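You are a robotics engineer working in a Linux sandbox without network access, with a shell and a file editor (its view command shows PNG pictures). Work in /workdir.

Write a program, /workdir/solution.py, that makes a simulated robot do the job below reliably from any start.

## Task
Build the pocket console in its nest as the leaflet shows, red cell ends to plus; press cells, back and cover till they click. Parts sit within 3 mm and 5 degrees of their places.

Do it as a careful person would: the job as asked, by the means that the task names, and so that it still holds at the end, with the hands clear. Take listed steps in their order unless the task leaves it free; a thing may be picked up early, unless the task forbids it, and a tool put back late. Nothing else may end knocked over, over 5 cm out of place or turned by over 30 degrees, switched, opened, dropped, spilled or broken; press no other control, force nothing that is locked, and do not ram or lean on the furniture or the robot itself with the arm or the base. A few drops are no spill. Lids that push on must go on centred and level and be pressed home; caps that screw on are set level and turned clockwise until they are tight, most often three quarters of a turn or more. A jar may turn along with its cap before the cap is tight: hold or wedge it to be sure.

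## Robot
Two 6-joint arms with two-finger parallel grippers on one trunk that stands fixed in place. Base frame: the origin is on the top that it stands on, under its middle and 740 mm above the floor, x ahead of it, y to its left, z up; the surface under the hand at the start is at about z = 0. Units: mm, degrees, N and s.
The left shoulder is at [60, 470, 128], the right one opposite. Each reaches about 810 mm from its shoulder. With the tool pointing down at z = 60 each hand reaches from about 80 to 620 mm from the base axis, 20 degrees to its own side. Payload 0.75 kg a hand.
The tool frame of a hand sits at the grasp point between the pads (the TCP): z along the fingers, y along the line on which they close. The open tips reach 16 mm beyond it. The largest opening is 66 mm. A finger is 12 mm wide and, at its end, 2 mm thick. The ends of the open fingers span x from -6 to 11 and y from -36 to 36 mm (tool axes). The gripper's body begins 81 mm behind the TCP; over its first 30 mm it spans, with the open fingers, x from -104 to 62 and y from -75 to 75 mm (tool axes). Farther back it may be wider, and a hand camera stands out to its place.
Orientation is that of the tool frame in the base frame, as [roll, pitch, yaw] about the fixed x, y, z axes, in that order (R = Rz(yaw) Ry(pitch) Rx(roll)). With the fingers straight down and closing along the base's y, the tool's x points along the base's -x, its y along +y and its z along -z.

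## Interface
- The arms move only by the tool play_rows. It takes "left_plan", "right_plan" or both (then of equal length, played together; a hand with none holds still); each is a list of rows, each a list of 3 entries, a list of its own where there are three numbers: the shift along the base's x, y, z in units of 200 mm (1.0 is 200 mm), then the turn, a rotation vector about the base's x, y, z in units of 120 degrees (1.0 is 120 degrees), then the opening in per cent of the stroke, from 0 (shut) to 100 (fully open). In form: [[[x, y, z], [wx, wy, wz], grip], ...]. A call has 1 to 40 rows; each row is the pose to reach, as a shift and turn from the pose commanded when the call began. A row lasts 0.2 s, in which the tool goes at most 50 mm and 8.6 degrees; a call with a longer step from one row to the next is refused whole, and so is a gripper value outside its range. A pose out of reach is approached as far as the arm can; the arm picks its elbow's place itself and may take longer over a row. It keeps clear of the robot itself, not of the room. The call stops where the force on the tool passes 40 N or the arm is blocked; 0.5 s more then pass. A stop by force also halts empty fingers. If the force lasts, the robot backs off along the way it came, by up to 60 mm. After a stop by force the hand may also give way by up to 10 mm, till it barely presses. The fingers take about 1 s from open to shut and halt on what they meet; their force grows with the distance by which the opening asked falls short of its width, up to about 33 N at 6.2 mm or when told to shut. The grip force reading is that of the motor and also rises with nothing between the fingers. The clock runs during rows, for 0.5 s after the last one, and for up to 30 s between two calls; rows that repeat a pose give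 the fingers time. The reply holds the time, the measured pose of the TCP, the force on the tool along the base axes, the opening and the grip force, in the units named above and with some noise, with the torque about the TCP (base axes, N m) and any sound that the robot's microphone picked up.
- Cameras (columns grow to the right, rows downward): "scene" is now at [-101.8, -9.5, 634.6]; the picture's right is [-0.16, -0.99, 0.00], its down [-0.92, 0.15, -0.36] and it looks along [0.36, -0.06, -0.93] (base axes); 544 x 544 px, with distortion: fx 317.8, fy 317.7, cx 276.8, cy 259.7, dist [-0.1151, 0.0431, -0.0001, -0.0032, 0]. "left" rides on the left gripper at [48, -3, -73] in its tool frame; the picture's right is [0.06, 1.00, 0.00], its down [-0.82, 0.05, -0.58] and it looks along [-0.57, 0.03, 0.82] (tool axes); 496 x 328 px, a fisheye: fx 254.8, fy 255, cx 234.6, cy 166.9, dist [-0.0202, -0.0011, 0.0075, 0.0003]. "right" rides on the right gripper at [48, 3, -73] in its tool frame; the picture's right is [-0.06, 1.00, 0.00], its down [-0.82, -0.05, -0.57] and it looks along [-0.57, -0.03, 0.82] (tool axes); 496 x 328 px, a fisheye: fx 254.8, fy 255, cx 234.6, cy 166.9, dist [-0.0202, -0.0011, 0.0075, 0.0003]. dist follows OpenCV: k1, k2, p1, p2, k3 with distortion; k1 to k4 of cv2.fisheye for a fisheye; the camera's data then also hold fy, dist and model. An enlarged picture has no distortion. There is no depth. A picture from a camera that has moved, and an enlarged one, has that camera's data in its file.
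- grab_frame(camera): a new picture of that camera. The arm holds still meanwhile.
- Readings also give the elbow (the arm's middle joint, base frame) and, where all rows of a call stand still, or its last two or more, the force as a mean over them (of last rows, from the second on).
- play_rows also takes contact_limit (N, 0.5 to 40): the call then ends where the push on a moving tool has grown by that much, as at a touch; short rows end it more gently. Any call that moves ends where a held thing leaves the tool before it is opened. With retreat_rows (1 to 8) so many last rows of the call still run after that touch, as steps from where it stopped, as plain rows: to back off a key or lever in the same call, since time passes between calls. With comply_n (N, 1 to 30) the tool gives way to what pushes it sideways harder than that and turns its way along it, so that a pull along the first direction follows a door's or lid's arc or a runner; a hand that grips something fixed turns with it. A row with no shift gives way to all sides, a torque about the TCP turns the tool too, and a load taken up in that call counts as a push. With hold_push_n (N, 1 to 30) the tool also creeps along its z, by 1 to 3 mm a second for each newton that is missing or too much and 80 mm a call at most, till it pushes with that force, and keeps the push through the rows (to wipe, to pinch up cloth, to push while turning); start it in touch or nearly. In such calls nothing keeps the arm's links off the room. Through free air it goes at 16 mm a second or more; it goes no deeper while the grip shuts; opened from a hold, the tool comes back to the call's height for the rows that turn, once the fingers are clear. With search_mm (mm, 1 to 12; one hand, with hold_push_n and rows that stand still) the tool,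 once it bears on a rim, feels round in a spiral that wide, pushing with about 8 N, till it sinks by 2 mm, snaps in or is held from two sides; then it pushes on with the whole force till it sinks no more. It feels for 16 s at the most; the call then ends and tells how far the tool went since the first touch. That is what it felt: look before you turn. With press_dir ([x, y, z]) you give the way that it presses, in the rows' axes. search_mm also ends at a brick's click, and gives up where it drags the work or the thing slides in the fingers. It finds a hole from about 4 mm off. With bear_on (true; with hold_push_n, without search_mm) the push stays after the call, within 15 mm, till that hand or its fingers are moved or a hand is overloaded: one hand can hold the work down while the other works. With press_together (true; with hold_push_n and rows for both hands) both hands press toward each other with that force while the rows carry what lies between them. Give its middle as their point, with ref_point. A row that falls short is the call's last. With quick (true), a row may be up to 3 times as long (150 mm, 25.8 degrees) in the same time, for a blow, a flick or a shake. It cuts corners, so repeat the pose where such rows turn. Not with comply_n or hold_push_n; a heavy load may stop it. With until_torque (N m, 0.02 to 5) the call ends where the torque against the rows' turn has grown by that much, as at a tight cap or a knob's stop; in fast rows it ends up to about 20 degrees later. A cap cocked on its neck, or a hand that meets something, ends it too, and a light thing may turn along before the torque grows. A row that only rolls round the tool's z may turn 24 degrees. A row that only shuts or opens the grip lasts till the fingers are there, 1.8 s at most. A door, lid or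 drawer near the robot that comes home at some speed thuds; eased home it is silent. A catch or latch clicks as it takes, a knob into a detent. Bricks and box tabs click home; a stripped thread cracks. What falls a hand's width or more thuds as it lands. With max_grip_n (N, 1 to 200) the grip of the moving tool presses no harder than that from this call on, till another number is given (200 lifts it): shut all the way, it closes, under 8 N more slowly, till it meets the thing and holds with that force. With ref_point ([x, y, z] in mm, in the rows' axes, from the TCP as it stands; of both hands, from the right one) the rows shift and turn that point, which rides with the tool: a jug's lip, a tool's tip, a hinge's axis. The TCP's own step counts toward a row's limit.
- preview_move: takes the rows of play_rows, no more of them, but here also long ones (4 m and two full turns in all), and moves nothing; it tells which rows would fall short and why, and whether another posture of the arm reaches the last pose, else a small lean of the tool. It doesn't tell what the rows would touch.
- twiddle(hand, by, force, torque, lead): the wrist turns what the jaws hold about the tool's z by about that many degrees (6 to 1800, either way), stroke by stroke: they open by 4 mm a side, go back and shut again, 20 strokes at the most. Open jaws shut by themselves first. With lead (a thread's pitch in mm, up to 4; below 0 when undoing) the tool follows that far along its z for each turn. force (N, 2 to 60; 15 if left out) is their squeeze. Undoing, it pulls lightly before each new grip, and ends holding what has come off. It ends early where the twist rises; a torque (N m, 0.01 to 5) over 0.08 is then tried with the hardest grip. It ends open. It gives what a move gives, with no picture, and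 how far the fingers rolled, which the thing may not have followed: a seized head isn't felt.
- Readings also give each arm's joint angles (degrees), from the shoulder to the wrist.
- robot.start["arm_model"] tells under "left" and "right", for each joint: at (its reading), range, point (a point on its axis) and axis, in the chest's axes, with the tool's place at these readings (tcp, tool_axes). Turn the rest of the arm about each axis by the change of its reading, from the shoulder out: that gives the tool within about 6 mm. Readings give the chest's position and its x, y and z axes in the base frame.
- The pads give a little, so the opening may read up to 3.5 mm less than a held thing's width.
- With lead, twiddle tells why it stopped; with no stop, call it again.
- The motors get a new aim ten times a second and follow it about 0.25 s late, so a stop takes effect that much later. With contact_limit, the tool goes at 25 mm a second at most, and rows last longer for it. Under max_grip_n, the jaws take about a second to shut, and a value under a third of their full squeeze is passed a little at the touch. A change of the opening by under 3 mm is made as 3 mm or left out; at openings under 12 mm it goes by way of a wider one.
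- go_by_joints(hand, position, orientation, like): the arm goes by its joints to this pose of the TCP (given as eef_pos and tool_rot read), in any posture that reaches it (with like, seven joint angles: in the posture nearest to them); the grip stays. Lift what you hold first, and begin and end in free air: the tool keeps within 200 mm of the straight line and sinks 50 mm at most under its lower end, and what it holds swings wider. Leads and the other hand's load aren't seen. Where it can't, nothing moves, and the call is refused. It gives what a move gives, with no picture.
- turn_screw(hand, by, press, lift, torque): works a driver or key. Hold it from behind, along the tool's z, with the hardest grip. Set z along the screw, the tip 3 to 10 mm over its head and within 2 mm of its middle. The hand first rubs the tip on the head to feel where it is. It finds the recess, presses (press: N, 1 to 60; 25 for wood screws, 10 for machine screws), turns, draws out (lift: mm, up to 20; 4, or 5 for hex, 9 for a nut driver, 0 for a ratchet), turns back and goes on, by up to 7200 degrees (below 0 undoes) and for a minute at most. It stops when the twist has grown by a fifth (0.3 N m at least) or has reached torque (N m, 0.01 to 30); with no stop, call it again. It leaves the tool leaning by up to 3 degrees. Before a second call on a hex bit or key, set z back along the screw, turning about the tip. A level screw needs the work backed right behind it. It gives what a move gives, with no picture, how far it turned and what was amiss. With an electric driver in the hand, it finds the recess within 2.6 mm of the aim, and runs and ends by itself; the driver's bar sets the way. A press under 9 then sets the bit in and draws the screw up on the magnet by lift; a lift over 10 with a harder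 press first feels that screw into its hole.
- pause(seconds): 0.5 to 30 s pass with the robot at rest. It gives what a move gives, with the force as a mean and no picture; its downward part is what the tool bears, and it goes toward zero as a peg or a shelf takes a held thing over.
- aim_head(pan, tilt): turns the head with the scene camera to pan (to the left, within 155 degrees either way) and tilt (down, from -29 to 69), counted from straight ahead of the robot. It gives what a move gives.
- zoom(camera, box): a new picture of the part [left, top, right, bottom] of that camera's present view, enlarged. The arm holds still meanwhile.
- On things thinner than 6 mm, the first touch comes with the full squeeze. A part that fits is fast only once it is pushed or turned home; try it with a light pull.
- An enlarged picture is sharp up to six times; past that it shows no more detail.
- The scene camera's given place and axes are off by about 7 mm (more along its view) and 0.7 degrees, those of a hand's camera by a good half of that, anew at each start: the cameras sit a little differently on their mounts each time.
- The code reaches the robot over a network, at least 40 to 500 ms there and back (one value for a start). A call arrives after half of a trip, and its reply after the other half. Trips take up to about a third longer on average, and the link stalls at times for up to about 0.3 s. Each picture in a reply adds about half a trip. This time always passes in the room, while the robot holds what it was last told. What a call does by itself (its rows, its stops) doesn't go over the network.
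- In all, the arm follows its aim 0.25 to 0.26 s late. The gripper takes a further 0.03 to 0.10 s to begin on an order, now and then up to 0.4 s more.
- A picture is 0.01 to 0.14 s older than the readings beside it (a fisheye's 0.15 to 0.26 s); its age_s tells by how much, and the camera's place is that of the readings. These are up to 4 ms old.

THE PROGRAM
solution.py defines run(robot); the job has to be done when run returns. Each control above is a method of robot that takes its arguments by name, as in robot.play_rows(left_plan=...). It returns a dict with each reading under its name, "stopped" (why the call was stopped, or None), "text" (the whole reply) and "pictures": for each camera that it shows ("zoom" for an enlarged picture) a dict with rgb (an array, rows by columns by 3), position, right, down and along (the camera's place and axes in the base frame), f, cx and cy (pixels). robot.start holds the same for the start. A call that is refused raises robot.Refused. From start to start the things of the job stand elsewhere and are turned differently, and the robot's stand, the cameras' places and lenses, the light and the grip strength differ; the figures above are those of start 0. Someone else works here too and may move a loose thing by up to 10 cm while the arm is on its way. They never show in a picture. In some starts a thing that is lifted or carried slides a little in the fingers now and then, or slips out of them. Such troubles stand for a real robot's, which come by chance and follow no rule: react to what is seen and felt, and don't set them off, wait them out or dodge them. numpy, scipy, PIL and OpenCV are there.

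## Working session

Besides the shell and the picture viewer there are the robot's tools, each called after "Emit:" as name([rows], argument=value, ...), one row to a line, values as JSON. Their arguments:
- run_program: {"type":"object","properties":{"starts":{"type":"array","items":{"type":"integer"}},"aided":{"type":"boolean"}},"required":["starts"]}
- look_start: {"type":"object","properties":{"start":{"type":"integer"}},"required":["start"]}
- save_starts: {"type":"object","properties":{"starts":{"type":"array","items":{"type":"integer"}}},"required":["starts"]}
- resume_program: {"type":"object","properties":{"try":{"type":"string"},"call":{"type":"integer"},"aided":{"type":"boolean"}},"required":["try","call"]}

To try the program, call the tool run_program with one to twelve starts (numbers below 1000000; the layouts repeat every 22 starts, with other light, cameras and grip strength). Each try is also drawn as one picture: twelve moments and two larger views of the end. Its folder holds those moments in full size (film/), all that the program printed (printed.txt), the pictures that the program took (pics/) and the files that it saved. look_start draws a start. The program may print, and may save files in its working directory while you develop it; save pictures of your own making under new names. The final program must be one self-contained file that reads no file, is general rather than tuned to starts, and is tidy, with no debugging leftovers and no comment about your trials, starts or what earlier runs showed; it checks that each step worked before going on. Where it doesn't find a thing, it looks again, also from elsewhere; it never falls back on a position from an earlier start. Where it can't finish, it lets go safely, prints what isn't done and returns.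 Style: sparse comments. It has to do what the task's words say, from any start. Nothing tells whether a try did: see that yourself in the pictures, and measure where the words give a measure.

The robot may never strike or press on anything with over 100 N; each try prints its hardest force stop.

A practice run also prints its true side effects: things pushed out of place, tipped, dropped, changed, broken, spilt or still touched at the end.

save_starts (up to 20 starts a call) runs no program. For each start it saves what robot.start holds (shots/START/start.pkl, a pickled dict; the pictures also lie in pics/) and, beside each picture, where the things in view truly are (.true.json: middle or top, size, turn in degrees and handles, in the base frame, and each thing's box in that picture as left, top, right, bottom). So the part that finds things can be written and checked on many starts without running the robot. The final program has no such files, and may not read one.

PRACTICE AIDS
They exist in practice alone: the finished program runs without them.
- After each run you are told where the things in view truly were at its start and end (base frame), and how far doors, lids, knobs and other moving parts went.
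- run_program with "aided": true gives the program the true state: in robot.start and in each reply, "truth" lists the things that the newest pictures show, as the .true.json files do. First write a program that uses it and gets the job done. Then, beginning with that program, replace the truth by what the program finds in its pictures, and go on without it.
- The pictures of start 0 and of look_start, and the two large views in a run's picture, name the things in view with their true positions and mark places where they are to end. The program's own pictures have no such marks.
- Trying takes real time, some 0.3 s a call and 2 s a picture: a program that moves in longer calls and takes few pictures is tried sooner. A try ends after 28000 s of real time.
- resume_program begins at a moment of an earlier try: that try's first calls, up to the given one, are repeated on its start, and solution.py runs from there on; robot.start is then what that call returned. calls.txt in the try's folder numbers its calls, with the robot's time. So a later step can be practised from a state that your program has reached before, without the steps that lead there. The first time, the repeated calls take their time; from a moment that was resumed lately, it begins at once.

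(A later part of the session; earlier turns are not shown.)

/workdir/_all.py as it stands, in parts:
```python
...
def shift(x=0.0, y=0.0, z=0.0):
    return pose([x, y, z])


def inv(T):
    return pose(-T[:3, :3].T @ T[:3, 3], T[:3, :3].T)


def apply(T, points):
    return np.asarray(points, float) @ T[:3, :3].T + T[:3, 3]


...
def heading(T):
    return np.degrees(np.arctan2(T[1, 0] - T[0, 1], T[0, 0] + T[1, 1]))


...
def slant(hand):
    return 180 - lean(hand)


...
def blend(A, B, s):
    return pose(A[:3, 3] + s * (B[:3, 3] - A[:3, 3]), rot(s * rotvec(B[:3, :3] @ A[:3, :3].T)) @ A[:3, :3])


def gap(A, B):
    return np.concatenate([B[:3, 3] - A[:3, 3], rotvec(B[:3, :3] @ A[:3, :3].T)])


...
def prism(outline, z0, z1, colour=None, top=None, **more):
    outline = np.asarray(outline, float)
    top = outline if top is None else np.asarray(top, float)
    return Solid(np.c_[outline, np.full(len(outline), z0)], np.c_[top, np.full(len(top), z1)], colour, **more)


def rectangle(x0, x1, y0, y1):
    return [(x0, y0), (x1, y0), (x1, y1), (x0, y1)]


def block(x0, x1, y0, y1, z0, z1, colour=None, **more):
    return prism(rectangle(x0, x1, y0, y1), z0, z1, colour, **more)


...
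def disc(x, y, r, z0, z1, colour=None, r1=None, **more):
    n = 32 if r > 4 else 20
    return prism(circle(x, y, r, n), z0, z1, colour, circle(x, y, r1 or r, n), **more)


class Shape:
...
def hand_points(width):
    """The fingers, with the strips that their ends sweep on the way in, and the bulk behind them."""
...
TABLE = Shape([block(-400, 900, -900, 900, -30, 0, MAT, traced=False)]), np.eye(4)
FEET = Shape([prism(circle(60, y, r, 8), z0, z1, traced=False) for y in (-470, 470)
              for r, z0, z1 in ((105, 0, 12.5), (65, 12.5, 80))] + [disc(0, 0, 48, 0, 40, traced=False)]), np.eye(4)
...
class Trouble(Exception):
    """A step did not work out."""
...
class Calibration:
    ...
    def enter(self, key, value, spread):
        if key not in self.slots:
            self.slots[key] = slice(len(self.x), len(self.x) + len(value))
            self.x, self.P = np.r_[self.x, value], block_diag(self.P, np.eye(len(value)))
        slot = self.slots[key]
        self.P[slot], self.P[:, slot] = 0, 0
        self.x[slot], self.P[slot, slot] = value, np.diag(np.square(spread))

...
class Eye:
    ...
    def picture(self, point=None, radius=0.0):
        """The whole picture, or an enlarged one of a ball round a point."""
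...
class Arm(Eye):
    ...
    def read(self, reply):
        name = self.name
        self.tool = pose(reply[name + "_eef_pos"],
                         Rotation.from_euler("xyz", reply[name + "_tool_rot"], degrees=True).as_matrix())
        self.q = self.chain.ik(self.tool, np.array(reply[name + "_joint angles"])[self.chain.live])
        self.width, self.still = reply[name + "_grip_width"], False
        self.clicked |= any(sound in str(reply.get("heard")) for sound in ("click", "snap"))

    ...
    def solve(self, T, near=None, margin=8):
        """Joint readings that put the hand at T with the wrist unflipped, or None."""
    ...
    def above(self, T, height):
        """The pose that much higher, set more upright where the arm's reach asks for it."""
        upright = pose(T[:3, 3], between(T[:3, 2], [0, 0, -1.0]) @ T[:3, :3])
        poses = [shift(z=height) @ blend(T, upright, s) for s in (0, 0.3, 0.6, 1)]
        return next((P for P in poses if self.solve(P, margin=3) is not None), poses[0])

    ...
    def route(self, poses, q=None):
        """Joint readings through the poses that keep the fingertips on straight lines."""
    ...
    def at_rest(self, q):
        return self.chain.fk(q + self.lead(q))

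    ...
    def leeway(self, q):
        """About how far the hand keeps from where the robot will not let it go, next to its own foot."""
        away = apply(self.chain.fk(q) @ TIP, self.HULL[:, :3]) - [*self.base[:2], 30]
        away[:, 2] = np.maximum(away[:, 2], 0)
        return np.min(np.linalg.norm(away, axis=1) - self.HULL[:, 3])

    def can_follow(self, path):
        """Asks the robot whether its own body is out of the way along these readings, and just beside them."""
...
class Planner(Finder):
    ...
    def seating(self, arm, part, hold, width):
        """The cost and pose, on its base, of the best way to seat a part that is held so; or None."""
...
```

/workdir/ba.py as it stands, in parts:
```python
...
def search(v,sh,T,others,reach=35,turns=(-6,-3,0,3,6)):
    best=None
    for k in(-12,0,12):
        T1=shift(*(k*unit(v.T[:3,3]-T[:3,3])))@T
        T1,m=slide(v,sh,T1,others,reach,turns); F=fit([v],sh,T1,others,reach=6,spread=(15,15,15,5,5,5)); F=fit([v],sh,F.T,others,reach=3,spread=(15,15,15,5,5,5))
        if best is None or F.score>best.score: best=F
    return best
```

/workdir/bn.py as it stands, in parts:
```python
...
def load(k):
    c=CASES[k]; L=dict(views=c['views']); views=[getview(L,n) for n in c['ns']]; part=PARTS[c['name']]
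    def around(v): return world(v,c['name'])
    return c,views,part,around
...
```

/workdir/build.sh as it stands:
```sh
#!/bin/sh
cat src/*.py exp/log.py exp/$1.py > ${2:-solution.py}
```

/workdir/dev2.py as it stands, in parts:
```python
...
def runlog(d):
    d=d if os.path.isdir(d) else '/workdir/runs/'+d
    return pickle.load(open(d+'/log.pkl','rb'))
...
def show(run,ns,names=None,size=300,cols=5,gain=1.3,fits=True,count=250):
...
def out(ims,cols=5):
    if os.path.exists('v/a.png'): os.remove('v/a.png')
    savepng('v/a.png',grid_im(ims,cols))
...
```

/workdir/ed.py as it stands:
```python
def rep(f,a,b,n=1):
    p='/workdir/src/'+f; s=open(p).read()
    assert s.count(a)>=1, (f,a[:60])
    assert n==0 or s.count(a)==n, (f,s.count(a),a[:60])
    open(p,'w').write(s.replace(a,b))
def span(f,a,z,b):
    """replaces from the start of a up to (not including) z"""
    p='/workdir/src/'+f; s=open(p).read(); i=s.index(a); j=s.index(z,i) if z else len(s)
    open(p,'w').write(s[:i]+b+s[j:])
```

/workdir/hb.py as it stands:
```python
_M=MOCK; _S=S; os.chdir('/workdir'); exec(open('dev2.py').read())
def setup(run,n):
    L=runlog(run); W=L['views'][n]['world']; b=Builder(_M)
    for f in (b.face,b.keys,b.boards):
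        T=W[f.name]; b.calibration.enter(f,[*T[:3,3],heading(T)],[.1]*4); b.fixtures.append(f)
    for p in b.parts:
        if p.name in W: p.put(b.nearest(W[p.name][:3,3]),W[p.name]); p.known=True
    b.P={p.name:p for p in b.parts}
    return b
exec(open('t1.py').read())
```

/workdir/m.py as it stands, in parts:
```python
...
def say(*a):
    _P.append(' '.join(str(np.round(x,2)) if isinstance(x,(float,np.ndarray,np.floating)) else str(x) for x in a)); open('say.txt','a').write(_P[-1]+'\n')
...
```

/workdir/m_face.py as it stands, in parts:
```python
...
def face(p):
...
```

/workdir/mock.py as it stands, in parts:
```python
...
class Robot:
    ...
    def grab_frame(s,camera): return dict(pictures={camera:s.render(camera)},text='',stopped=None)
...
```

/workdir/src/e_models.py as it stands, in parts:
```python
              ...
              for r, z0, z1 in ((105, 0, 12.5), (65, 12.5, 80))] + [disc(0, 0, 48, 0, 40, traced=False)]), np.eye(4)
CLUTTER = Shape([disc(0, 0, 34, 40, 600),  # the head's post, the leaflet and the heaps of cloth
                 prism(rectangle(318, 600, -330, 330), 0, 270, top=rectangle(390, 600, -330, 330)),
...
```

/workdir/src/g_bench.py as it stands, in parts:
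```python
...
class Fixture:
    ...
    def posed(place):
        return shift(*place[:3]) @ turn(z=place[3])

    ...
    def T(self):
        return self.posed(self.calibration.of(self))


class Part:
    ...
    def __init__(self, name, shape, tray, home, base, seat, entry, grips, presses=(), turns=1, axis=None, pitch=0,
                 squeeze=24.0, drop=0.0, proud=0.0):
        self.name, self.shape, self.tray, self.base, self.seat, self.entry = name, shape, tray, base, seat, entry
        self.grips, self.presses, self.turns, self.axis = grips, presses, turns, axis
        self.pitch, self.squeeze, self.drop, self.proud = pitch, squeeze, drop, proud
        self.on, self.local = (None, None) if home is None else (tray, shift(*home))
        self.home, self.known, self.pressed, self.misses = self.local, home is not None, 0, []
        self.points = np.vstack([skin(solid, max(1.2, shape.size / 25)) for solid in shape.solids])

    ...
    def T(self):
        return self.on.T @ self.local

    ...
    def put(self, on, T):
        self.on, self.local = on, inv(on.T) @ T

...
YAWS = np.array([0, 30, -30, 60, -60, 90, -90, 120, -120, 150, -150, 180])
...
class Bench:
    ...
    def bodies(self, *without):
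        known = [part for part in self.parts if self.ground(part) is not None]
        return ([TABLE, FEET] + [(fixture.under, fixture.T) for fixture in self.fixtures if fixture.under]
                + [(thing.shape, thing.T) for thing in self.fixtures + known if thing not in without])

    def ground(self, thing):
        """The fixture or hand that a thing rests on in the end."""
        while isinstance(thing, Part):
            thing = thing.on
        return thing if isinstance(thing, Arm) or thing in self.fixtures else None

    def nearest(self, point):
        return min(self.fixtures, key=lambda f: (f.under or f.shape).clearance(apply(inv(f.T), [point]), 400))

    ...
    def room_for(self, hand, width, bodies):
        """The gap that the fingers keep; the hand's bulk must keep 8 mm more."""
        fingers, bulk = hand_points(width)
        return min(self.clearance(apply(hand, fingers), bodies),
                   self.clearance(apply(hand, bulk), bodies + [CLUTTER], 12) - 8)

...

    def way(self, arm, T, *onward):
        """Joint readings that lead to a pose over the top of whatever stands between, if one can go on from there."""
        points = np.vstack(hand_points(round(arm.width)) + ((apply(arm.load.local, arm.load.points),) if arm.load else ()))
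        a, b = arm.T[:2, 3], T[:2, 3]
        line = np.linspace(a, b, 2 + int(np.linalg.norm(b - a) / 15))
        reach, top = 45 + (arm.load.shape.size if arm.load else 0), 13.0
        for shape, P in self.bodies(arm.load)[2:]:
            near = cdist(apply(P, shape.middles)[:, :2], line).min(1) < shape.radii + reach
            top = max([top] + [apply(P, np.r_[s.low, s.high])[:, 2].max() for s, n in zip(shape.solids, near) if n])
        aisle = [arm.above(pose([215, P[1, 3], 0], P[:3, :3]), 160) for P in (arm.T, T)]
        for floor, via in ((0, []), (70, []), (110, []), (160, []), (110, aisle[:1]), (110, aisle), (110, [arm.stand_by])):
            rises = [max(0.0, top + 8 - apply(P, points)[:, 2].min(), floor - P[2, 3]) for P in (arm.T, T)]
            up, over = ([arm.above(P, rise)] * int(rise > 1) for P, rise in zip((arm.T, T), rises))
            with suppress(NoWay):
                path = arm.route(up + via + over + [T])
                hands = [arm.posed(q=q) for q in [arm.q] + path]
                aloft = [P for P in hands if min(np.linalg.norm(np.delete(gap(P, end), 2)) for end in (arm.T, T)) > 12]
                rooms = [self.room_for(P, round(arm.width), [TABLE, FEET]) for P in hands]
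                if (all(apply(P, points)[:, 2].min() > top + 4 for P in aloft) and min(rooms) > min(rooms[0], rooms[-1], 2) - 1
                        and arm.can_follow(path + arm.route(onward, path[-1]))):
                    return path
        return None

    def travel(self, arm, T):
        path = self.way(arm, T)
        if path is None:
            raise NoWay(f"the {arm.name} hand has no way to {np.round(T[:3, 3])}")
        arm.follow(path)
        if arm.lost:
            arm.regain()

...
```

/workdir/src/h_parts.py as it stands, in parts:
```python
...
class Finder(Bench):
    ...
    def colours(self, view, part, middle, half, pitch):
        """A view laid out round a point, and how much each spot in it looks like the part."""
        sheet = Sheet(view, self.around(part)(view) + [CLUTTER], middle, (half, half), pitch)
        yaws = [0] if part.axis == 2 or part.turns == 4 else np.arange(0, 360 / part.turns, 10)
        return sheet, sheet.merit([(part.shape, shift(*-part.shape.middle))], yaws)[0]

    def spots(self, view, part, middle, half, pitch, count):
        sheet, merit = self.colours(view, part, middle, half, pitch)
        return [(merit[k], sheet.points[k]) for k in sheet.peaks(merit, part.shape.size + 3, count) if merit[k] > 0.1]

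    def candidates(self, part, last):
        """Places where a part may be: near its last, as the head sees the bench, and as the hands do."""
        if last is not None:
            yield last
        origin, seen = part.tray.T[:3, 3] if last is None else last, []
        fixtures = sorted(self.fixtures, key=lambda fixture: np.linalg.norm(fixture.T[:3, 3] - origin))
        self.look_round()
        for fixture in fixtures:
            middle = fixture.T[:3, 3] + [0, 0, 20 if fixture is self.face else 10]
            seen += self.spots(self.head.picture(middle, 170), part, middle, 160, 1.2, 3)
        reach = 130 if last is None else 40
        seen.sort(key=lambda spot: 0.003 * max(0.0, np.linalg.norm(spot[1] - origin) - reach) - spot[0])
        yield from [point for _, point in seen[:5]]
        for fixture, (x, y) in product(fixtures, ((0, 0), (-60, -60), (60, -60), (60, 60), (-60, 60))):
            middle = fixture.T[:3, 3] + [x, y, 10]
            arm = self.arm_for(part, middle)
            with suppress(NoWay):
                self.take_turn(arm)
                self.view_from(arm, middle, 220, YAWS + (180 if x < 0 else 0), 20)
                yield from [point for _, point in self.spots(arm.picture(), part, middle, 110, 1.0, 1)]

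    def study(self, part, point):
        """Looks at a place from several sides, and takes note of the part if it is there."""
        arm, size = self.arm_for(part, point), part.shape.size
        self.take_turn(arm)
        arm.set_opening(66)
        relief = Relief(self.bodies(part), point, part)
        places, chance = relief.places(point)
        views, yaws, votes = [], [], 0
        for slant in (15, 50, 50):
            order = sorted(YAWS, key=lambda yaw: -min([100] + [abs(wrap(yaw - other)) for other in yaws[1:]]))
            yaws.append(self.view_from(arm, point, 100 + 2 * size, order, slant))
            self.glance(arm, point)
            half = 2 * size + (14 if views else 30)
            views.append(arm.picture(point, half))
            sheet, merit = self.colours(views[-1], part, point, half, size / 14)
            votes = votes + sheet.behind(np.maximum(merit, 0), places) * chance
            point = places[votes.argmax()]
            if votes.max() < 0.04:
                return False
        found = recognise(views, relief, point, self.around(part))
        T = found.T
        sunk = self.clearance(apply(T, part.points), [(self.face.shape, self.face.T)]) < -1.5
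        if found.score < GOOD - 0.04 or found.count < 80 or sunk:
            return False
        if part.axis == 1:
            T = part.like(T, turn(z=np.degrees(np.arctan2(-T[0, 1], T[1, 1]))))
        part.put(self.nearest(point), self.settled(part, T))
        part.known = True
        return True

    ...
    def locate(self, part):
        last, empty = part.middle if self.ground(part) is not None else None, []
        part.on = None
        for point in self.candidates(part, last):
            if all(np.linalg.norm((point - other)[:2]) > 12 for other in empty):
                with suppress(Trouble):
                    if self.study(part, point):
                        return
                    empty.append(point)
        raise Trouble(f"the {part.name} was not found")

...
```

```bash
cd /workdir; cat > e.py <<'EOF'
from ed import *
span('g_bench.py','    def way(self, arm, T, *onward):','    def travel(','''    def skyline(self, arm, poses):
        """The height of the tallest thing along a way."""
        line = np.vstack([np.linspace(A[:2, 3], B[:2, 3], 20) for A, B in zip(poses, poses[1:])])
        reach, tops = 45 + (arm.load.shape.size if arm.load else 0), [13.0]
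        for shape, P in self.bodies(arm.load)[2:]:
            near = cdist(apply(P, shape.middles)[:, :2], line).min(1) < shape.radii + reach
            tops += [apply(P, np.r_[s.low, s.high])[:, 2].max() for s, n in zip(shape.solids, near) if n]
        return max(tops)

    def way(self, arm, T, *onward):
        """Joint readings that lead to a pose low over whatever stands between, if one can go on from there."""
        points = np.vstack(hand_points(round(arm.width)) + ((apply(arm.load.local, arm.load.points),) if arm.load else ()))
        bend, aisle = shift(45) @ blend(arm.T, T, 0.5), [shift(215 - P[0, 3]) @ P for P in (arm.T, T)]
        for floor, via in [*product((0, 70, 110, 160), ([], [bend], aisle[:1], aisle)), (110, [arm.stand_by])]:
            stops = [arm.T, *via, T]
            top = self.skyline(arm, stops)
            rises = [max(top + 8 - apply(P, points)[:, 2].min(), floor - P[2, 3]) for P in stops]
            stops = [arm.above(P, rise) if rise > 1 else P for P, rise in zip(stops, rises)]
            with suppress(NoWay):
                path = arm.route(stops[int(rises[0] <= 1):] + [T] * int(rises[-1] > 1))
                hands = [arm.posed(q=q) for q in [arm.q] + path]
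                aloft = [P for P in hands if min(np.linalg.norm(np.delete(gap(P, end), 2)) for end in (arm.T, T)) > 12]
                rooms = [self.room_for(P, round(arm.width), [TABLE, FEET]) for P in hands]
                if (all(apply(P, points)[:, 2].min() > top + 4 for P in aloft) and min(rooms) > min(rooms[0], rooms[-1], 2) - 1
                        and arm.can_follow(path + arm.route(onward, path[-1]))):
                    return path
        return None

''')
EOF
python e.py; cat > t1.py <<'EOF'
import pickle
C=pickle.load(open('carries.pkl','rb')); b=setup('025_start46',65); H=[]; t0=time.process_time()
for c in C:
    W=c['world']
    for f in b.fixtures: T=W[f.name]; b.calibration.enter(f,[*T[:3,3],heading(T)],[.1]*4)
    for p in b.parts:
        p.on=None
        if p.name in W: p.put(b.nearest(W[p.name][:3,3]),W[p.name])
    arm=getattr(b,c['arm']); p=b.P[c['name']]
    q=arm.solve(c['hand'],margin=0)
    if q is None: continue
    arm.q=q; arm.width=c['w']; arm.command=arm.at_rest(q); p.put(arm,W[p.name]); arm.load=p
    arm.can_follow=lambda path,arm=arm: all(arm.leeway(q)>min(3,arm.leeway(arm.q)-2,arm.leeway(path[-1])-2) for q in path)
    path=b.way(arm,c['goal']); arm.load=None
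    if path is None: print(c['run'],c['name'],'none'); continue
    z=max(arm.posed(q=q)[2,3] for q in path); H.append(z)
    if z>80: print(c['run'],round(c['t']),c['name'],round(z),len(path),'dt',round(c['dt']),c['hand'][:3,3].round(),round(slant(c['hand'])),c['goal'][:3,3].round(),round(slant(c['goal'])),q.round(),path[-1].round())
print(np.percentile(H,[10,50,80,90,95,100]),len(H),time.process_time()-t0)
# the carry of start 46
L=runlog('025_start46'); v=L['views'][65]; W=v['world']
for f in b.fixtures: T=W[f.name]; b.calibration.enter(f,[*T[:3,3],heading(T)],[.1]*4)
for p in b.parts:
    p.on=None
    if p.name in W: p.put(b.nearest(W[p.name][:3,3]),W[p.name])
arm=b.right; p=b.P['speaker']; arm.q=arm.solve(v['hand'],margin=0); arm.width=10.7; p.put(arm,W['speaker']); arm.load=p
seat=b.seating(arm,p,p.local,12)[1]; T=shift(z=16.6)@b.face.T@seat@inv(p.local); path=b.way(arm,T); print([arm.posed(q=q)[:3,3].round().tolist() for q in path[::3]])
EOF
OMP_NUM_THREADS=1 python mock.py 2 x hb.py | sed 's/  */ /g' | tail -40
```

```text
024_start15 1234 near cell 170 60 dt 16 [ 46. 139. 36.] 9 [156. -27. 60.] 10 [ 93. 0. 126. -2. 45. 10.] [ 78. 27. 82. 2. 61. -13.]
025_start30 934 near cell 170 60 dt 15 [ 52. 138. 37.] 9 [160. -30. 62.] 10 [ 92. -0. 126. -2. 44. 10.] [ 78. 27. 81. 2. 62. -13.]
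[ 47.96 52.81 59.93 63.88 67.55 170. ] 294 25.019909087000002
[[46.0, -253.0, 43.0], [54.0, -242.0, 54.0], [77.0, -211.0, 54.0], [101.0, -180.0, 53.0], [124.0, -148.0, 53.0], [146.0, -119.0, 53.0], [149.0, -90.0, 52.0], [153.0, -49.0, 51.0], [156.0, -9.0, 51.0], [158.0, 19.0, 50.0]]
```

```bash
cd /workdir; cat > e.py <<'EOF'
from ed import *
span('e_models.py','CLUTTER = ',None,'''POST = Shape([disc(0, 0, 34, 40, 600)]), np.eye(4)
CLUTTER = Shape([prism(rectangle(148, 430, -310, 350), 0, 270, top=rectangle(220, 430, -310, 350)),
                 prism(rectangle(60, 215, -610, -398), 0, 100, top=rectangle(85, 190, -580, -425)),
                 block(50, 190, 450, 590, 0, 45)])  # room for the leaflet and the heaps of cloth, from the nest
''')
rep('g_bench.py','''bodies + [CLUTTER], 12)''','''bodies + self.clutter(), 12)''')
rep('g_bench.py','''    def ground(self, thing):''','''    def clutter(self):
        return [POST] + [(CLUTTER, shift(*self.face.T[:3, 3]))] * (self.face in self.fixtures) if self.fixtures else [POST]

    def ground(self, thing):''')
rep('g_bench.py','''        return [POST] + [(CLUTTER, shift(*self.face.T[:3, 3]))] * (self.face in self.fixtures) if self.fixtures else [POST]
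''','''        return [POST, (CLUTTER, shift(*self.face.T[:3, 3]))] if self.face in self.fixtures else [POST]
''')
rep('h_parts.py','+ [CLUTTER], middle','+ self.clutter(), middle')
rep('h_parts.py','self.spots(self.head.picture(middle, 170), part, middle, 160, 1.2, 3)','self.spots(self.head.picture(middle, 185), part, middle, 180, 1.2, 3)')
rep('h_parts.py','''            order = sorted(YAWS, key=''','''            order = sorted(YAWS - 70 * part.sought, key=''')
rep('h_parts.py','''        raise Trouble(f"the {part.name} was not found")''','''        part.sought += 1
        raise Trouble(f"the {part.name} was not found")''')
rep('g_bench.py','''self.home, self.known, self.pressed, self.misses = self.local, home is not None, 0, []''','''self.home, self.known, self.sought, self.pressed, self.misses = self.local, home is not None, 0, 0, []''')
EOF
python e.py; grep -n "CLUTTER" src/*.py exp/log.py dev2.py mock.py | cut -c1-120; for s in 30 41 45 48 50 51 54 55 56 57; do echo "== $s"; ./sm.sh 025_start$s 0 9999 140 | grep "att \|study.*False" | grep -v "True$" | head -12; done
```

```text
src/e_models.py:175:CLUTTER = Shape([prism(rectangle(148, 430, -310, 350), 0, 270, top=rectangle(220, 430, -310, 350)),
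src/g_bench.py:137:        return [POST, (CLUTTER, shift(*self.face.T[:3, 3]))] if self.face in self.fixtures else [POST
== 30
== 41
 422+74 #90 att teal key None
== 45
 410+92 #90 att teal key None
 741+62 #125 att cross key None
== 48
 375+65 #90 att teal key None
== 50
== 51
1146+6 #226 att back !! the back is not where it was
1160+71 #240 att back None
== 54
 535+57 #114 att cross key None
== 55
 597+72 #114 att cross key None
== 56
 434+60 #102 att orange key None
 846+32 #160 att oval pad !! the arm was stopped: stopped in row 16 (right hand): the held thing left the tool; the commanded pose i
== 57
 295+53 #90 att teal key None
 514+61 #125 att cross key None
1321+34 #263 att cover !!  25 (left hand): the held thing left the tool; the commanded pose is now
```

```bash
cd /workdir; cat > sits.py <<'EOF'
import re,sys,glob,numpy as np
from collections import defaultdict
D=defaultdict(list)
for pat in sys.argv[1:]:
  for f in sorted(glob.glob(f'runs/{pat}_start*/say.txt')):
    last=None
    for line in open(f):
        m=re.search(r'SITS (.*?) \[(.*?)\] \[(.*?)\] ([\d.]+)',line)
        if m: last=(m.group(1),[float(x) for x in m.group(3).split()],float(m.group(4)))
        m=re.search(r' attempt (.*?) \[\d+\] -> True',line)
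        if m and last: D[last[0]].append(last[1]+[last[2]]);
        if m and last and (np.linalg.norm(last[1][3:])>3.6 or np.linalg.norm(last[1][:3])>2.0): print('  ',f.split('/')[1],last)
np.set_printoptions(precision=1,suppress=True)
for k,v in D.items():
    v=np.array(v); print(f'{k:20}',len(v),'mean',v.mean(0)[:6],'sd',v.std(0)[:6],'max',np.linalg.norm(v[:,:3],axis=1).max().round(1),np.linalg.norm(v[:,3:6],axis=1).max().round(1),'score',v[:,6].min())
EOF
python sits.py 024 025
```

```text
   024_start22 ('back', [0.7, 0.3, 2.0, 0.2, -0.1, 0.1], 0.88)
   024_start26 ('teal key', [-0.2, -0.9, 0.9, -3.4, -1.2, -0.0], 0.71)
   024_start38 ('right shoulder key', [-0.5, -0.3, 0.4, -0.2, -4.0, -0.3], 0.7)
   025_start48 ('left shoulder key', [-0.3, 0.6, -0.1, 1.5, -3.9, 1.4], 0.72)
   025_start54 ('left shoulder key', [-0.4, -0.1, 0.3, 0.9, -4.1, 0.8], 0.73)
   025_start57 ('right shoulder key', [-0.2, 0.1, 0.3, -0.2, -3.5, -1.1], 0.74)
speaker              20 mean [-0.   0.2  0.7  0.  -0.   0. ] sd [0.2 0.3 0.2 0.1 0.2 0. ] max 1.4 0.5 score 0.92
screen               20 mean [-0.   0.1  0.5  0.1 -0.5  0.1] sd [0.3 0.3 0.3 0.2 0.2 0.2] max 1.2 0.9 score 0.77
teal key             20 mean [-0.1 -0.3  0.5 -1.3 -0.6  0. ] sd [0.3 0.3 0.3 1.6 1.1 0. ] max 1.3 3.6 score 0.68
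orange key           20 mean [-0.1 -0.1  0.3  1.2  0.1  0. ] sd [0.3 0.3 0.3 0.8 0.4 0. ] max 1.4 2.3 score 0.81
cross key            20 mean [-0.2 -0.2  0.5 -1.1  0.4  0.1] sd [0.2 0.2 0.1 0.6 0.3 0.1] max 0.9 1.5 score 0.76
left shoulder key    20 mean [-0.2  0.2  0.2  0.6 -2.1  0.2] sd [0.3 0.3 0.3 0.3 1.4 0.7] max 0.9 4.4 score 0.65
right shoulder key   20 mean [-0.2  0.2  0.2  0.2 -2.3  0. ] sd [0.2 0.2 0.2 0.4 1.  0.6] max 0.7 4.0 score 0.7
oval pad             20 mean [-0.   0.2  0.5  0.2 -0.2  0. ] sd [0.3 0.5 0.2 0.2 0.2 0.3] max 1.3 0.7 score 0.97
round pad            20 mean [-0.1  0.3  0.7  0.2 -0.1 -0.3] sd [0.6 0.5 0.1 0.1 0.1 0.7] max 1.5 2.7 score 0.88
board                20 mean [ 0.3  0.6  0.   0.1 -0.5  0. ] sd [0.3 0.3 0.3 0.3 0.4 0.3] max 1.2 1.5 score 0.65
far cell             19 mean [ 0.5 -0.2  0.4 -0.4  0.  -0. ] sd [0.3 0.6 0.6 0.9 0.  0.3] max 1.8 3.4 score 0.82
near cell            19 mean [ 0.5 -0.1  0.4 -0.6  0.  -0.1] sd [0.3 0.6 0.6 0.9 0.  0.3] max 1.9 3.1 score 0.71
back                 18 mean [ 0.6 -0.1  0.5  0.  -0.1  0.1] sd [0.2 0.4 0.5 0.2 0.2 0.3] max 2.1 0.7 score 0.88
cover                18 mean [ 0.4  0.1  0.8  0.  -0.   0.1] sd [0.1 0.1 0.2 0.2 0.2 0.1] max 1.2 0.6 score 0.79
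```

```bash
cd /workdir; python - <<'EOF'
import json,glob
seen=set()
for f in sorted(glob.glob('shots/4/pics/*.true.json')):
    for t in json.load(open(f))['things']:
        if t['name'] not in seen and ('key' in t['name'] or 'speaker' in t['name']): seen.add(t['name']); print(t)
EOF
grep -n "def shoulder_key_shape" -A10 src/e_models.py; grep -n "def face_shape" -A36 src/e_models.py
```

```text
{'name': 'small speaker', 'centre': [58.0, -172.0, 14.0], 'size': [18.0, 18.0, 8.0], 'yaw': 23.0, 'tilt': 0, 'foot_top_z': [10.0, 18.0]}
{'name': 'cross keycap', 'centre': [98.0, -162.0, 10.0], 'size': [25.0, 25.0, 11.0], 'yaw': -178.0, 'tilt': 39, 'foot_top_z': [-2.0, 23.0]}
{'name': 'round orange keycap', 'centre': [239.0, -180.0, 6.0], 'size': [13.0, 13.0, 11.0], 'yaw': 92.0, 'tilt': 0, 'foot_top_z': [0.0, 11.0], 'box': [16, -58, 42, -33]}
{'name': 'round teal keycap', 'centre': [195.0, -297.0, 10.0], 'size': [13.0, 13.0, 11.0], 'yaw': 91.0, 'tilt': 71, 'foot_top_z': [2.0, 18.0]}
{'name': 'shoulder keycap', 'centre': [90.0, -231.0, 15.0], 'size': [26.0, 8.0, 9.0], 'yaw': -90.0, 'tilt': 0, 'foot_top_z': [10.0, 19.0]}
87:def shoulder_key_shape():
88-    return Shape([block(-1.2, 3.9, -10.6, 10.6, 0, 9.4, GREY), block(-3.85, -1.2, -12.9, 12.9, 0, 9.4, GREY)])
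89-
90-
91-def oval_pad_shape():
92-    a = np.linspace(0, np.pi, 17)
93-    end = np.c_[7.35 * np.cos(a), 7.35 * np.sin(a) + 8.45]
94-    solids = [prism(np.vstack([end, -end]), 3.2, 6.25, WHITE)]
95-    for y in (-8.5, 8.5):
96-        solids += [disc(0, y, 2.16, 6.25, 6.45, DARK), disc(0, y, 3.5, 0, 3.2, WHITE, traced=False)]
97-    return Shape(solids)
13:def face_shape():
14-    cuts = [slab(0, 0, 33.2, 44.2, 19.9, FLOOR), disc(9, 42, 5.55, 19, FLOOR + 0.02), disc(1, 57, 5.55, 19, FLOOR + 0.02),
15-            slab(-3, -50, 21.9, 7.9, 19, FLOOR), slab(-3, -50, 7.9, 21.9, 19, FLOOR)]
16-    solids = [slab(0, 0, 58, 144, 20, FLOOR, PURPLE, holes=cuts),
17-              slab(0, 0, 33.2, 44.2, 19.1, 19.2, (160, 168, 162), traced=False),
18-              block(-29, -27.15, -72, 72, FLOOR, WALL, PURPLE), block(27.15, 29, -40.5, 40.5, FLOOR, WALL, PURPLE),
19-              disc(-16, 47, 10.2, FLOOR, 24.45, PURPLE, holes=[disc(-16, 47, 9.33, FLOOR, 24.45)])]
20-    solids += [disc(x, y, 7.37, FLOOR - 0.03, FLOOR + 0.04, paint, holes=[disc(x, y, 5.55, 20, 23, traced=False)])
21-               for x, y, paint in ((9, 42, (55, 165, 175)), (1, 57, ORANGE))]
22-    solids += [slab(-20.5 + 3 * i, 47, 1.2, 11.1, FLOOR - 0.03, FLOOR + 0.04, DARK) for i in range(4)]
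23-    for x, y in ((19.5, 30), (-19.1, -32)):
24-        solids += [disc(x, y, 2.9, FLOOR, 32, PURPLE), disc(x, y, 1.5, 32, 35.2, PURPLE),
25-                   disc(x, y, 1.5, 35.2, 36.9, PURPLE, r1=0.45)]
26-    for b in SIGNS:
27-        solids += [block(-27.15, 29, b * 70.15, b * 72, FLOOR, WALL, PURPLE),
28-                   block(27.15, 29, b * 63.5, b * 70.15, FLOOR, WALL, PURPLE),
29-                   block(21.8, 23, b * 42, b * 62, FLOOR, 25.5, PURPLE),
30-                   disc(17, b * 66, 2.15, FLOOR, 32, PURPLE), disc(-21, b * 65.7, 2.15, FLOOR, 32, PURPLE)]
31-        for a in SIGNS:
32-            solids += [block(a * 20.5, a * 21.7, b * 19.1, b * 25.5, FLOOR, 25.7, PURPLE),
33-                       block(a * 15, a * 20.5, b * 25.5, b * 26.7, FLOOR, 25.7, PURPLE),
34-                       block(a * 25.2, a * 26.9, b * 20, b * 28, FLOOR, 34.4, PURPLE),
35-                       block(a * 12, a * 20, b * 68.2, b * 69.9, FLOOR, 34.4, PURPLE)]
36-    return Shape(solids)
37-
38-
39-def nest_shape():
40-    clamps = [clamp for s in SIGNS for clamp in (block(s * 30.2, s * 37, -25.9, 25.9, 14.5, 24.3, IVORY),
41-                                                 block(-19.9, 19.9, s * 73, s * 80, 14.5, 24.3, IVORY))]
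42-    return Shape([slab(0, 0, 94.1, 182.3, 0, 14.5, STEEL)] + clamps)
43-
44-
45-def tray_shape(x, y, stands):
46-    solids = [slab(0, 0, 2 * x, 2 * y, 0, 4, TAN), block(x - 2.65, x, -39, 39, 9.9, 30, traced=False)]
47-    for s in SIGNS:
48-        solids += [block(s * x, s * (x - 2.65), -y, y, 4, 9.9, TAN),
49-                   block(2.65 - x, x - 2.65, s * y, s * (y - 2.65), 4, 9.9, TAN)]
```

```bash
cd /workdir; grep -h "SITS .*shoulder" runs/025_start54/say.txt runs/025_start48/say.txt; cat > t.py <<'EOF'
exec(open('dev2.py').read())
import re
ims=[]
for run in ('025_start54','025_start48'):
    L=runlog(run); s=open(f'runs/{run}/say.txt').read()
    n=int(re.findall(r'#(\d+) +SITS left shoulder',s)[-1])
    for k in (n-2,n):
        ims+=show(L,[k],size=380,fits=False,gain=1.5)+show(L,[k],size=380,gain=1.5,count=150)
out(ims,4)
EOF
python t.py
```

```text
 802    #144   SITS left shoulder key [0.4 1.4] [-0.4 -0.1  0.3  0.9 -4.1  0.8] 0.73 
 886    #156   SITS right shoulder key [0.6 1. ] [-0.6 -0.   0.  -0.  -3.1  0.1] 0.75 
 849    #144   SITS left shoulder key [0.7 1.5] [-0.3  0.6 -0.1  1.5 -3.9  1.4] 0.72 
 949    #156   SITS right shoulder key [0.2 0.5] [ 0.2  0.1  0.3  0.1 -1.6  0. ] 0.78 
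```

View /workdir/v/a.png

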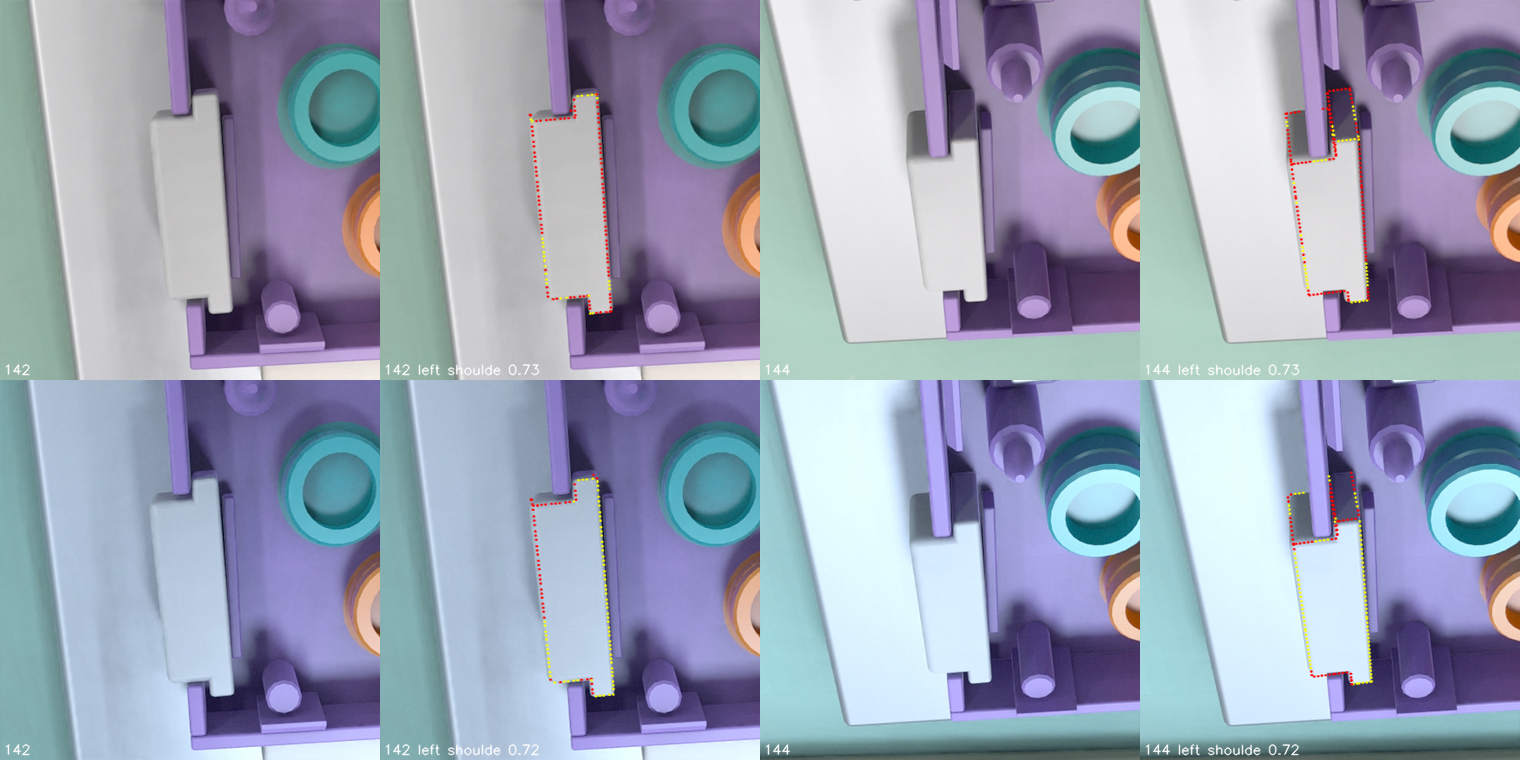

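```bash
cd /workdir; grep -h "SITS round pad\|SITS board" runs/025_start54/say.txt; T=$(grep -h "SITS round pad" runs/025_start54/say.txt | awk '{print $1}'); awk -v t=$T '$2>t-3 && $2<t+16' runs/025_start54/calls.txt; cat > solution.py <<'EOF'
def run(robot):
    seen = {}
    for cam in ("right", "scene"):
        r = robot.grab_frame(camera=cam)
        tr = r.get("truth")
        for t in (tr.get("things", []) if isinstance(tr, dict) else tr or []):
            if abs(t.get("centre", [0, 999])[1] + 30) < 90 and t["centre"][0] < 250:
                seen[t["name"], tuple(t["centre"])] = (t.get("yaw"), t.get("tilt"), t.get("foot_top_z"))
    for k, v in seen.items():
        print(k, v)
EOF
```

```text
1051    #180   SITS round pad [0.4 0.6] [-0.3  0.3  0.6  0.4  0.3  0.3] 0.91 
1178    #199   SITS board [0.2 0.6] [ 0.   0.2  0.6  0.  -0.9 -0.1] 0.65 
806 1050.4 s play_rows
807 1051.4 s play_rows
808 1051.7 s grab_frame
809 1052.2 s zoom
810 1052.9 s preview_move
811 1057.3 s play_rows
812 1058.4 s play_rows
813 1059.4 s play_rows
814 1059.8 s zoom
815 1060.2 s zoom
816 1063.7 s play_rows
817 1064.7 s play_rows
818 1065.0 s zoom
```

Emit:
resume_program(try="025_start54", call=809, aided=true)

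```text
start 54: the program ran to its end; ended at 1053 s after 2 calls; force stops 0; side effects: none; picture: runs/026_start54/film.png
truly, at the start (base frame, mm): screen module middle [192.0, -219.0, 14.0], turned -90.0 degrees; small speaker middle [187.0, -275.0, 14.0], turned 29.0 degrees; cross keycap middle [141.0, -163.0, 11.0], turned 146.0 degrees; round orange keycap middle [74.0, -335.0, 10.0], turned 165.0 degrees; round teal keycap middle [72.0, -197.0, 10.0], turned 70.0 degrees; shoulder keycap middle [90.0, -231.0, 15.0], turned -90.0 degrees; shoulder keycap middle [90.0, -295.0, 15.0], turned -90.0 degrees; round contact pad middle [194.0, -325.0, 13.0], turned -90.0 degrees; oval contact pad middle [138.0, -323.0, 13.0], turned -90.0 degrees; console main board middle [138.0, 216.0, 20.0], turned -68.0 degrees; small cell middle [101.0, 152.0, 14.0], turned -68.0 degrees; small cell middle [72.0, 140.0, 14.0], turned -68.0 degrees; console back middle [207.0, 243.0, 12.0], turned -68.0 degrees; battery cover middle [52.0, 231.0, 15.0], turned -68.0 degrees; yellow cloth middle [289.0, 487.0, 16.0], its own corners [[265.0, 555.0, 1.0], [214.0, 472.0, 1.0], [344.0, 367.0, 1.0], [384.0, 545.0, 1.0]], 34% lying open; orange t-shirt middle [299.0, -530.0, 30.0], its own corners (two of the hem, then the upper outer ends) [[221.0, -509.0, 2.0], [288.0, -559.0, 5.0], [286.0, -615.0, 1.0], [243.0, -441.0, 1.0]], the middle of its top edge [396.0, -555.0, 9.0], 18% lying open
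truly, at the end (base frame, mm): screen module middle [171.0, -30.0, 26.0], turned -90.0 degrees; small speaker middle [154.0, 18.0, 26.0], turned 29.0 degrees; cross keycap middle [167.0, -79.0, 23.0], turned 180.0 degrees; round teal keycap middle [179.0, 12.0, 23.0], turned 45.0 degrees; shoulder keycap middle [198.0, 22.0, 27.0], turned -89.0 degrees; shoulder keycap middle [198.0, -82.0, 27.0], turned -90.0 degrees; round contact pad middle [168.0, -79.0, 29.0], turned -90.0 degrees; oval contact pad middle [175.0, 20.0, 29.0], turned -62.0 degrees; console main board middle [138.0, 216.0, 20.0], turned -68.0 degrees; small cell middle [101.0, 152.0, 14.0], turned -68.0 degrees; small cell middle [72.0, 140.0, 14.0], turned -68.0 degrees; console back middle [207.0, 243.0, 12.0], turned -68.0 degrees; battery cover middle [52.0, 231.0, 15.0], turned -68.0 degrees; console face middle [170.0, -29.0, 29.0], turned -90.0 degrees; assembly nest middle [170.0, -30.0, 13.0], turned -90.0 degrees; key tray middle [140.0, -265.0, 15.0], turned -90.0 degrees
('screen module', (171.0, -30.0, 26.0)) (-90.0, 0, [22.0, 29.0])
('small speaker', (154.0, 18.0, 26.0)) (29.0, 0, [22.0, 30.0])
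('cross keycap', (167.0, -79.0, 23.0)) (180.0, 0, [17.0, 28.0])
('round orange keycap', (172.0, 28.0, 23.0)) (156.0, 0, [17.0, 28.0])
('round teal keycap', (179.0, 12.0, 23.0)) (45.0, 0, [17.0, 28.0])
('shoulder keycap', (198.0, 22.0, 27.0)) (-89.0, 0, [22.0, 32.0])
('shoulder keycap', (198.0, -82.0, 27.0)) (-90.0, 0, [22.0, 32.0])
('round contact pad', (168.0, -79.0, 29.0)) (-90.0, 0, [26.0, 32.0])
('oval contact pad', (175.0, 20.0, 29.0)) (-62.0, 0, [26.0, 32.0])
('console face', (170.0, -29.0, 29.0)) (-90.0, 0, [20.0, 37.0])
('assembly nest', (170.0, -30.0, 13.0)) (-90.0, 0, [0.0, 25.0])
```

```bash
cd /workdir; grep -H "attempt.*!!" runs/02[01245]_start*/say.txt | sed 's/.*runs\///; s/\/say.txt:/ /' | awk '{r=$1; $1="";$2="";print r, $0}' | sed 's/#[0-9]* //; s/\[[0-9]*\] -> !!//; s/attempt//; s/row [0-9]*/row/' | cut -c1-120 | grep -v "left the tool\|held thing\|start23\|start30\|024_start41\|start46" | sort | uniq -c | sed 's/  */ /g' | head -50; ./build.sh e0
```

```text
 2 020_start0 cross key the fingers did not get round the cross key
 1 020_start0 cross key there is no way to take hold of the cross key
 4 020_start13 back the face is not made out
 3 020_start13 far cell the left arm was stopped: stopped in row (left hand): the force on the tool passed its limit at
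 4 020_start16 cross key the face is not made out
 2 020_start16 orange key the fingers did not get round the orange key
 1 020_start16 speaker the speaker was not gripped
 1 020_start3 oval pad the right arm cannot reach [158. 30. 275.]
 1 020_start3 oval pad the right arm cannot reach [158. 31. 275.]
 1 020_start3 oval pad there is no way to take hold of the oval pad
 1 020_start4 orange key the orange key is not where it was
 1 020_start4 speaker the speaker was not gripped
 1 020_start4 teal key the right arm fell short
 4 020_start5 back the face is not made out
 1 020_start7 back the back is not where it was
 2 020_start7 back the face is not made out
 2 020_start8 speaker the speaker was not gripped
 2 020_start9 speaker the right arm cannot reach [159. 30. 275.]
 2 020_start9 speaker there is no way to take hold of the speaker
 1 021_start0 cross key the fingers did not get round the cross key
 1 021_start0 speaker the right arm was stopped: stopped in row (right hand): the force on the tool passed its limit at
 1 021_start1 speaker the speaker was not gripped
 1 021_start10 board the left hand has no way to [205. 330. 170.]
 1 021_start10 cross key the left hand has no way to [205. 330. 170.]
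 1 021_start10 left shoulder key the left hand has no way to [205. 330. 170.]
 1 021_start10 orange key the left hand has no way to [205. 330. 170.]
 1 021_start10 oval pad the left hand has no way to [205. 330. 170.]
 1 021_start10 right shoulder key the left hand has no way to [205. 330. 170.]
 1 021_start10 round pad the left hand has no way to [205. 330. 170.]
 1 021_start10 screen the left hand has no way to [205. 330. 170.]
 1 021_start10 speaker the left hand has no way to [205. 330. 170.]
 1 021_start10 teal key the left hand has no way to [205. 330. 170.]
 1 021_start11 cross key the cross key is not where it was
 1 021_start11 near cell the left hand has no way to [154. 21. 56.]
 1 021_start11 speaker the speaker was not found
 2 021_start11 speaker the speaker was not gripped
 1 021_start13 board the face was not found
 1 021_start16 speaker the speaker was not found
 1 021_start5 back the face is not made out
 1 021_start6 board the face was not found
 1 021_start6 screen the fingers did not get round the screen
 3 021_start6 screen the right arm was stopped: stopped in row (right hand): the force on the tool passed its limit at 
 1 021_start6 teal key the right hand has no way to [185. 12. 42.]
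 1 021_start7 back the back is not where it was
 2 021_start9 speaker the fingers did not get round the speaker
 1 021_start9 speaker the right arm was stopped: stopped in row (right hand): the force on the tool passed its limit at
 1 022_start12 cross key the cross key is not made out in the hand
 1 022_start13 speaker the speaker was not gripped
 1 022_start3 board the face was not found
 4 022_start5 right shoulder key the fingers did not get round the right shoulder key
```

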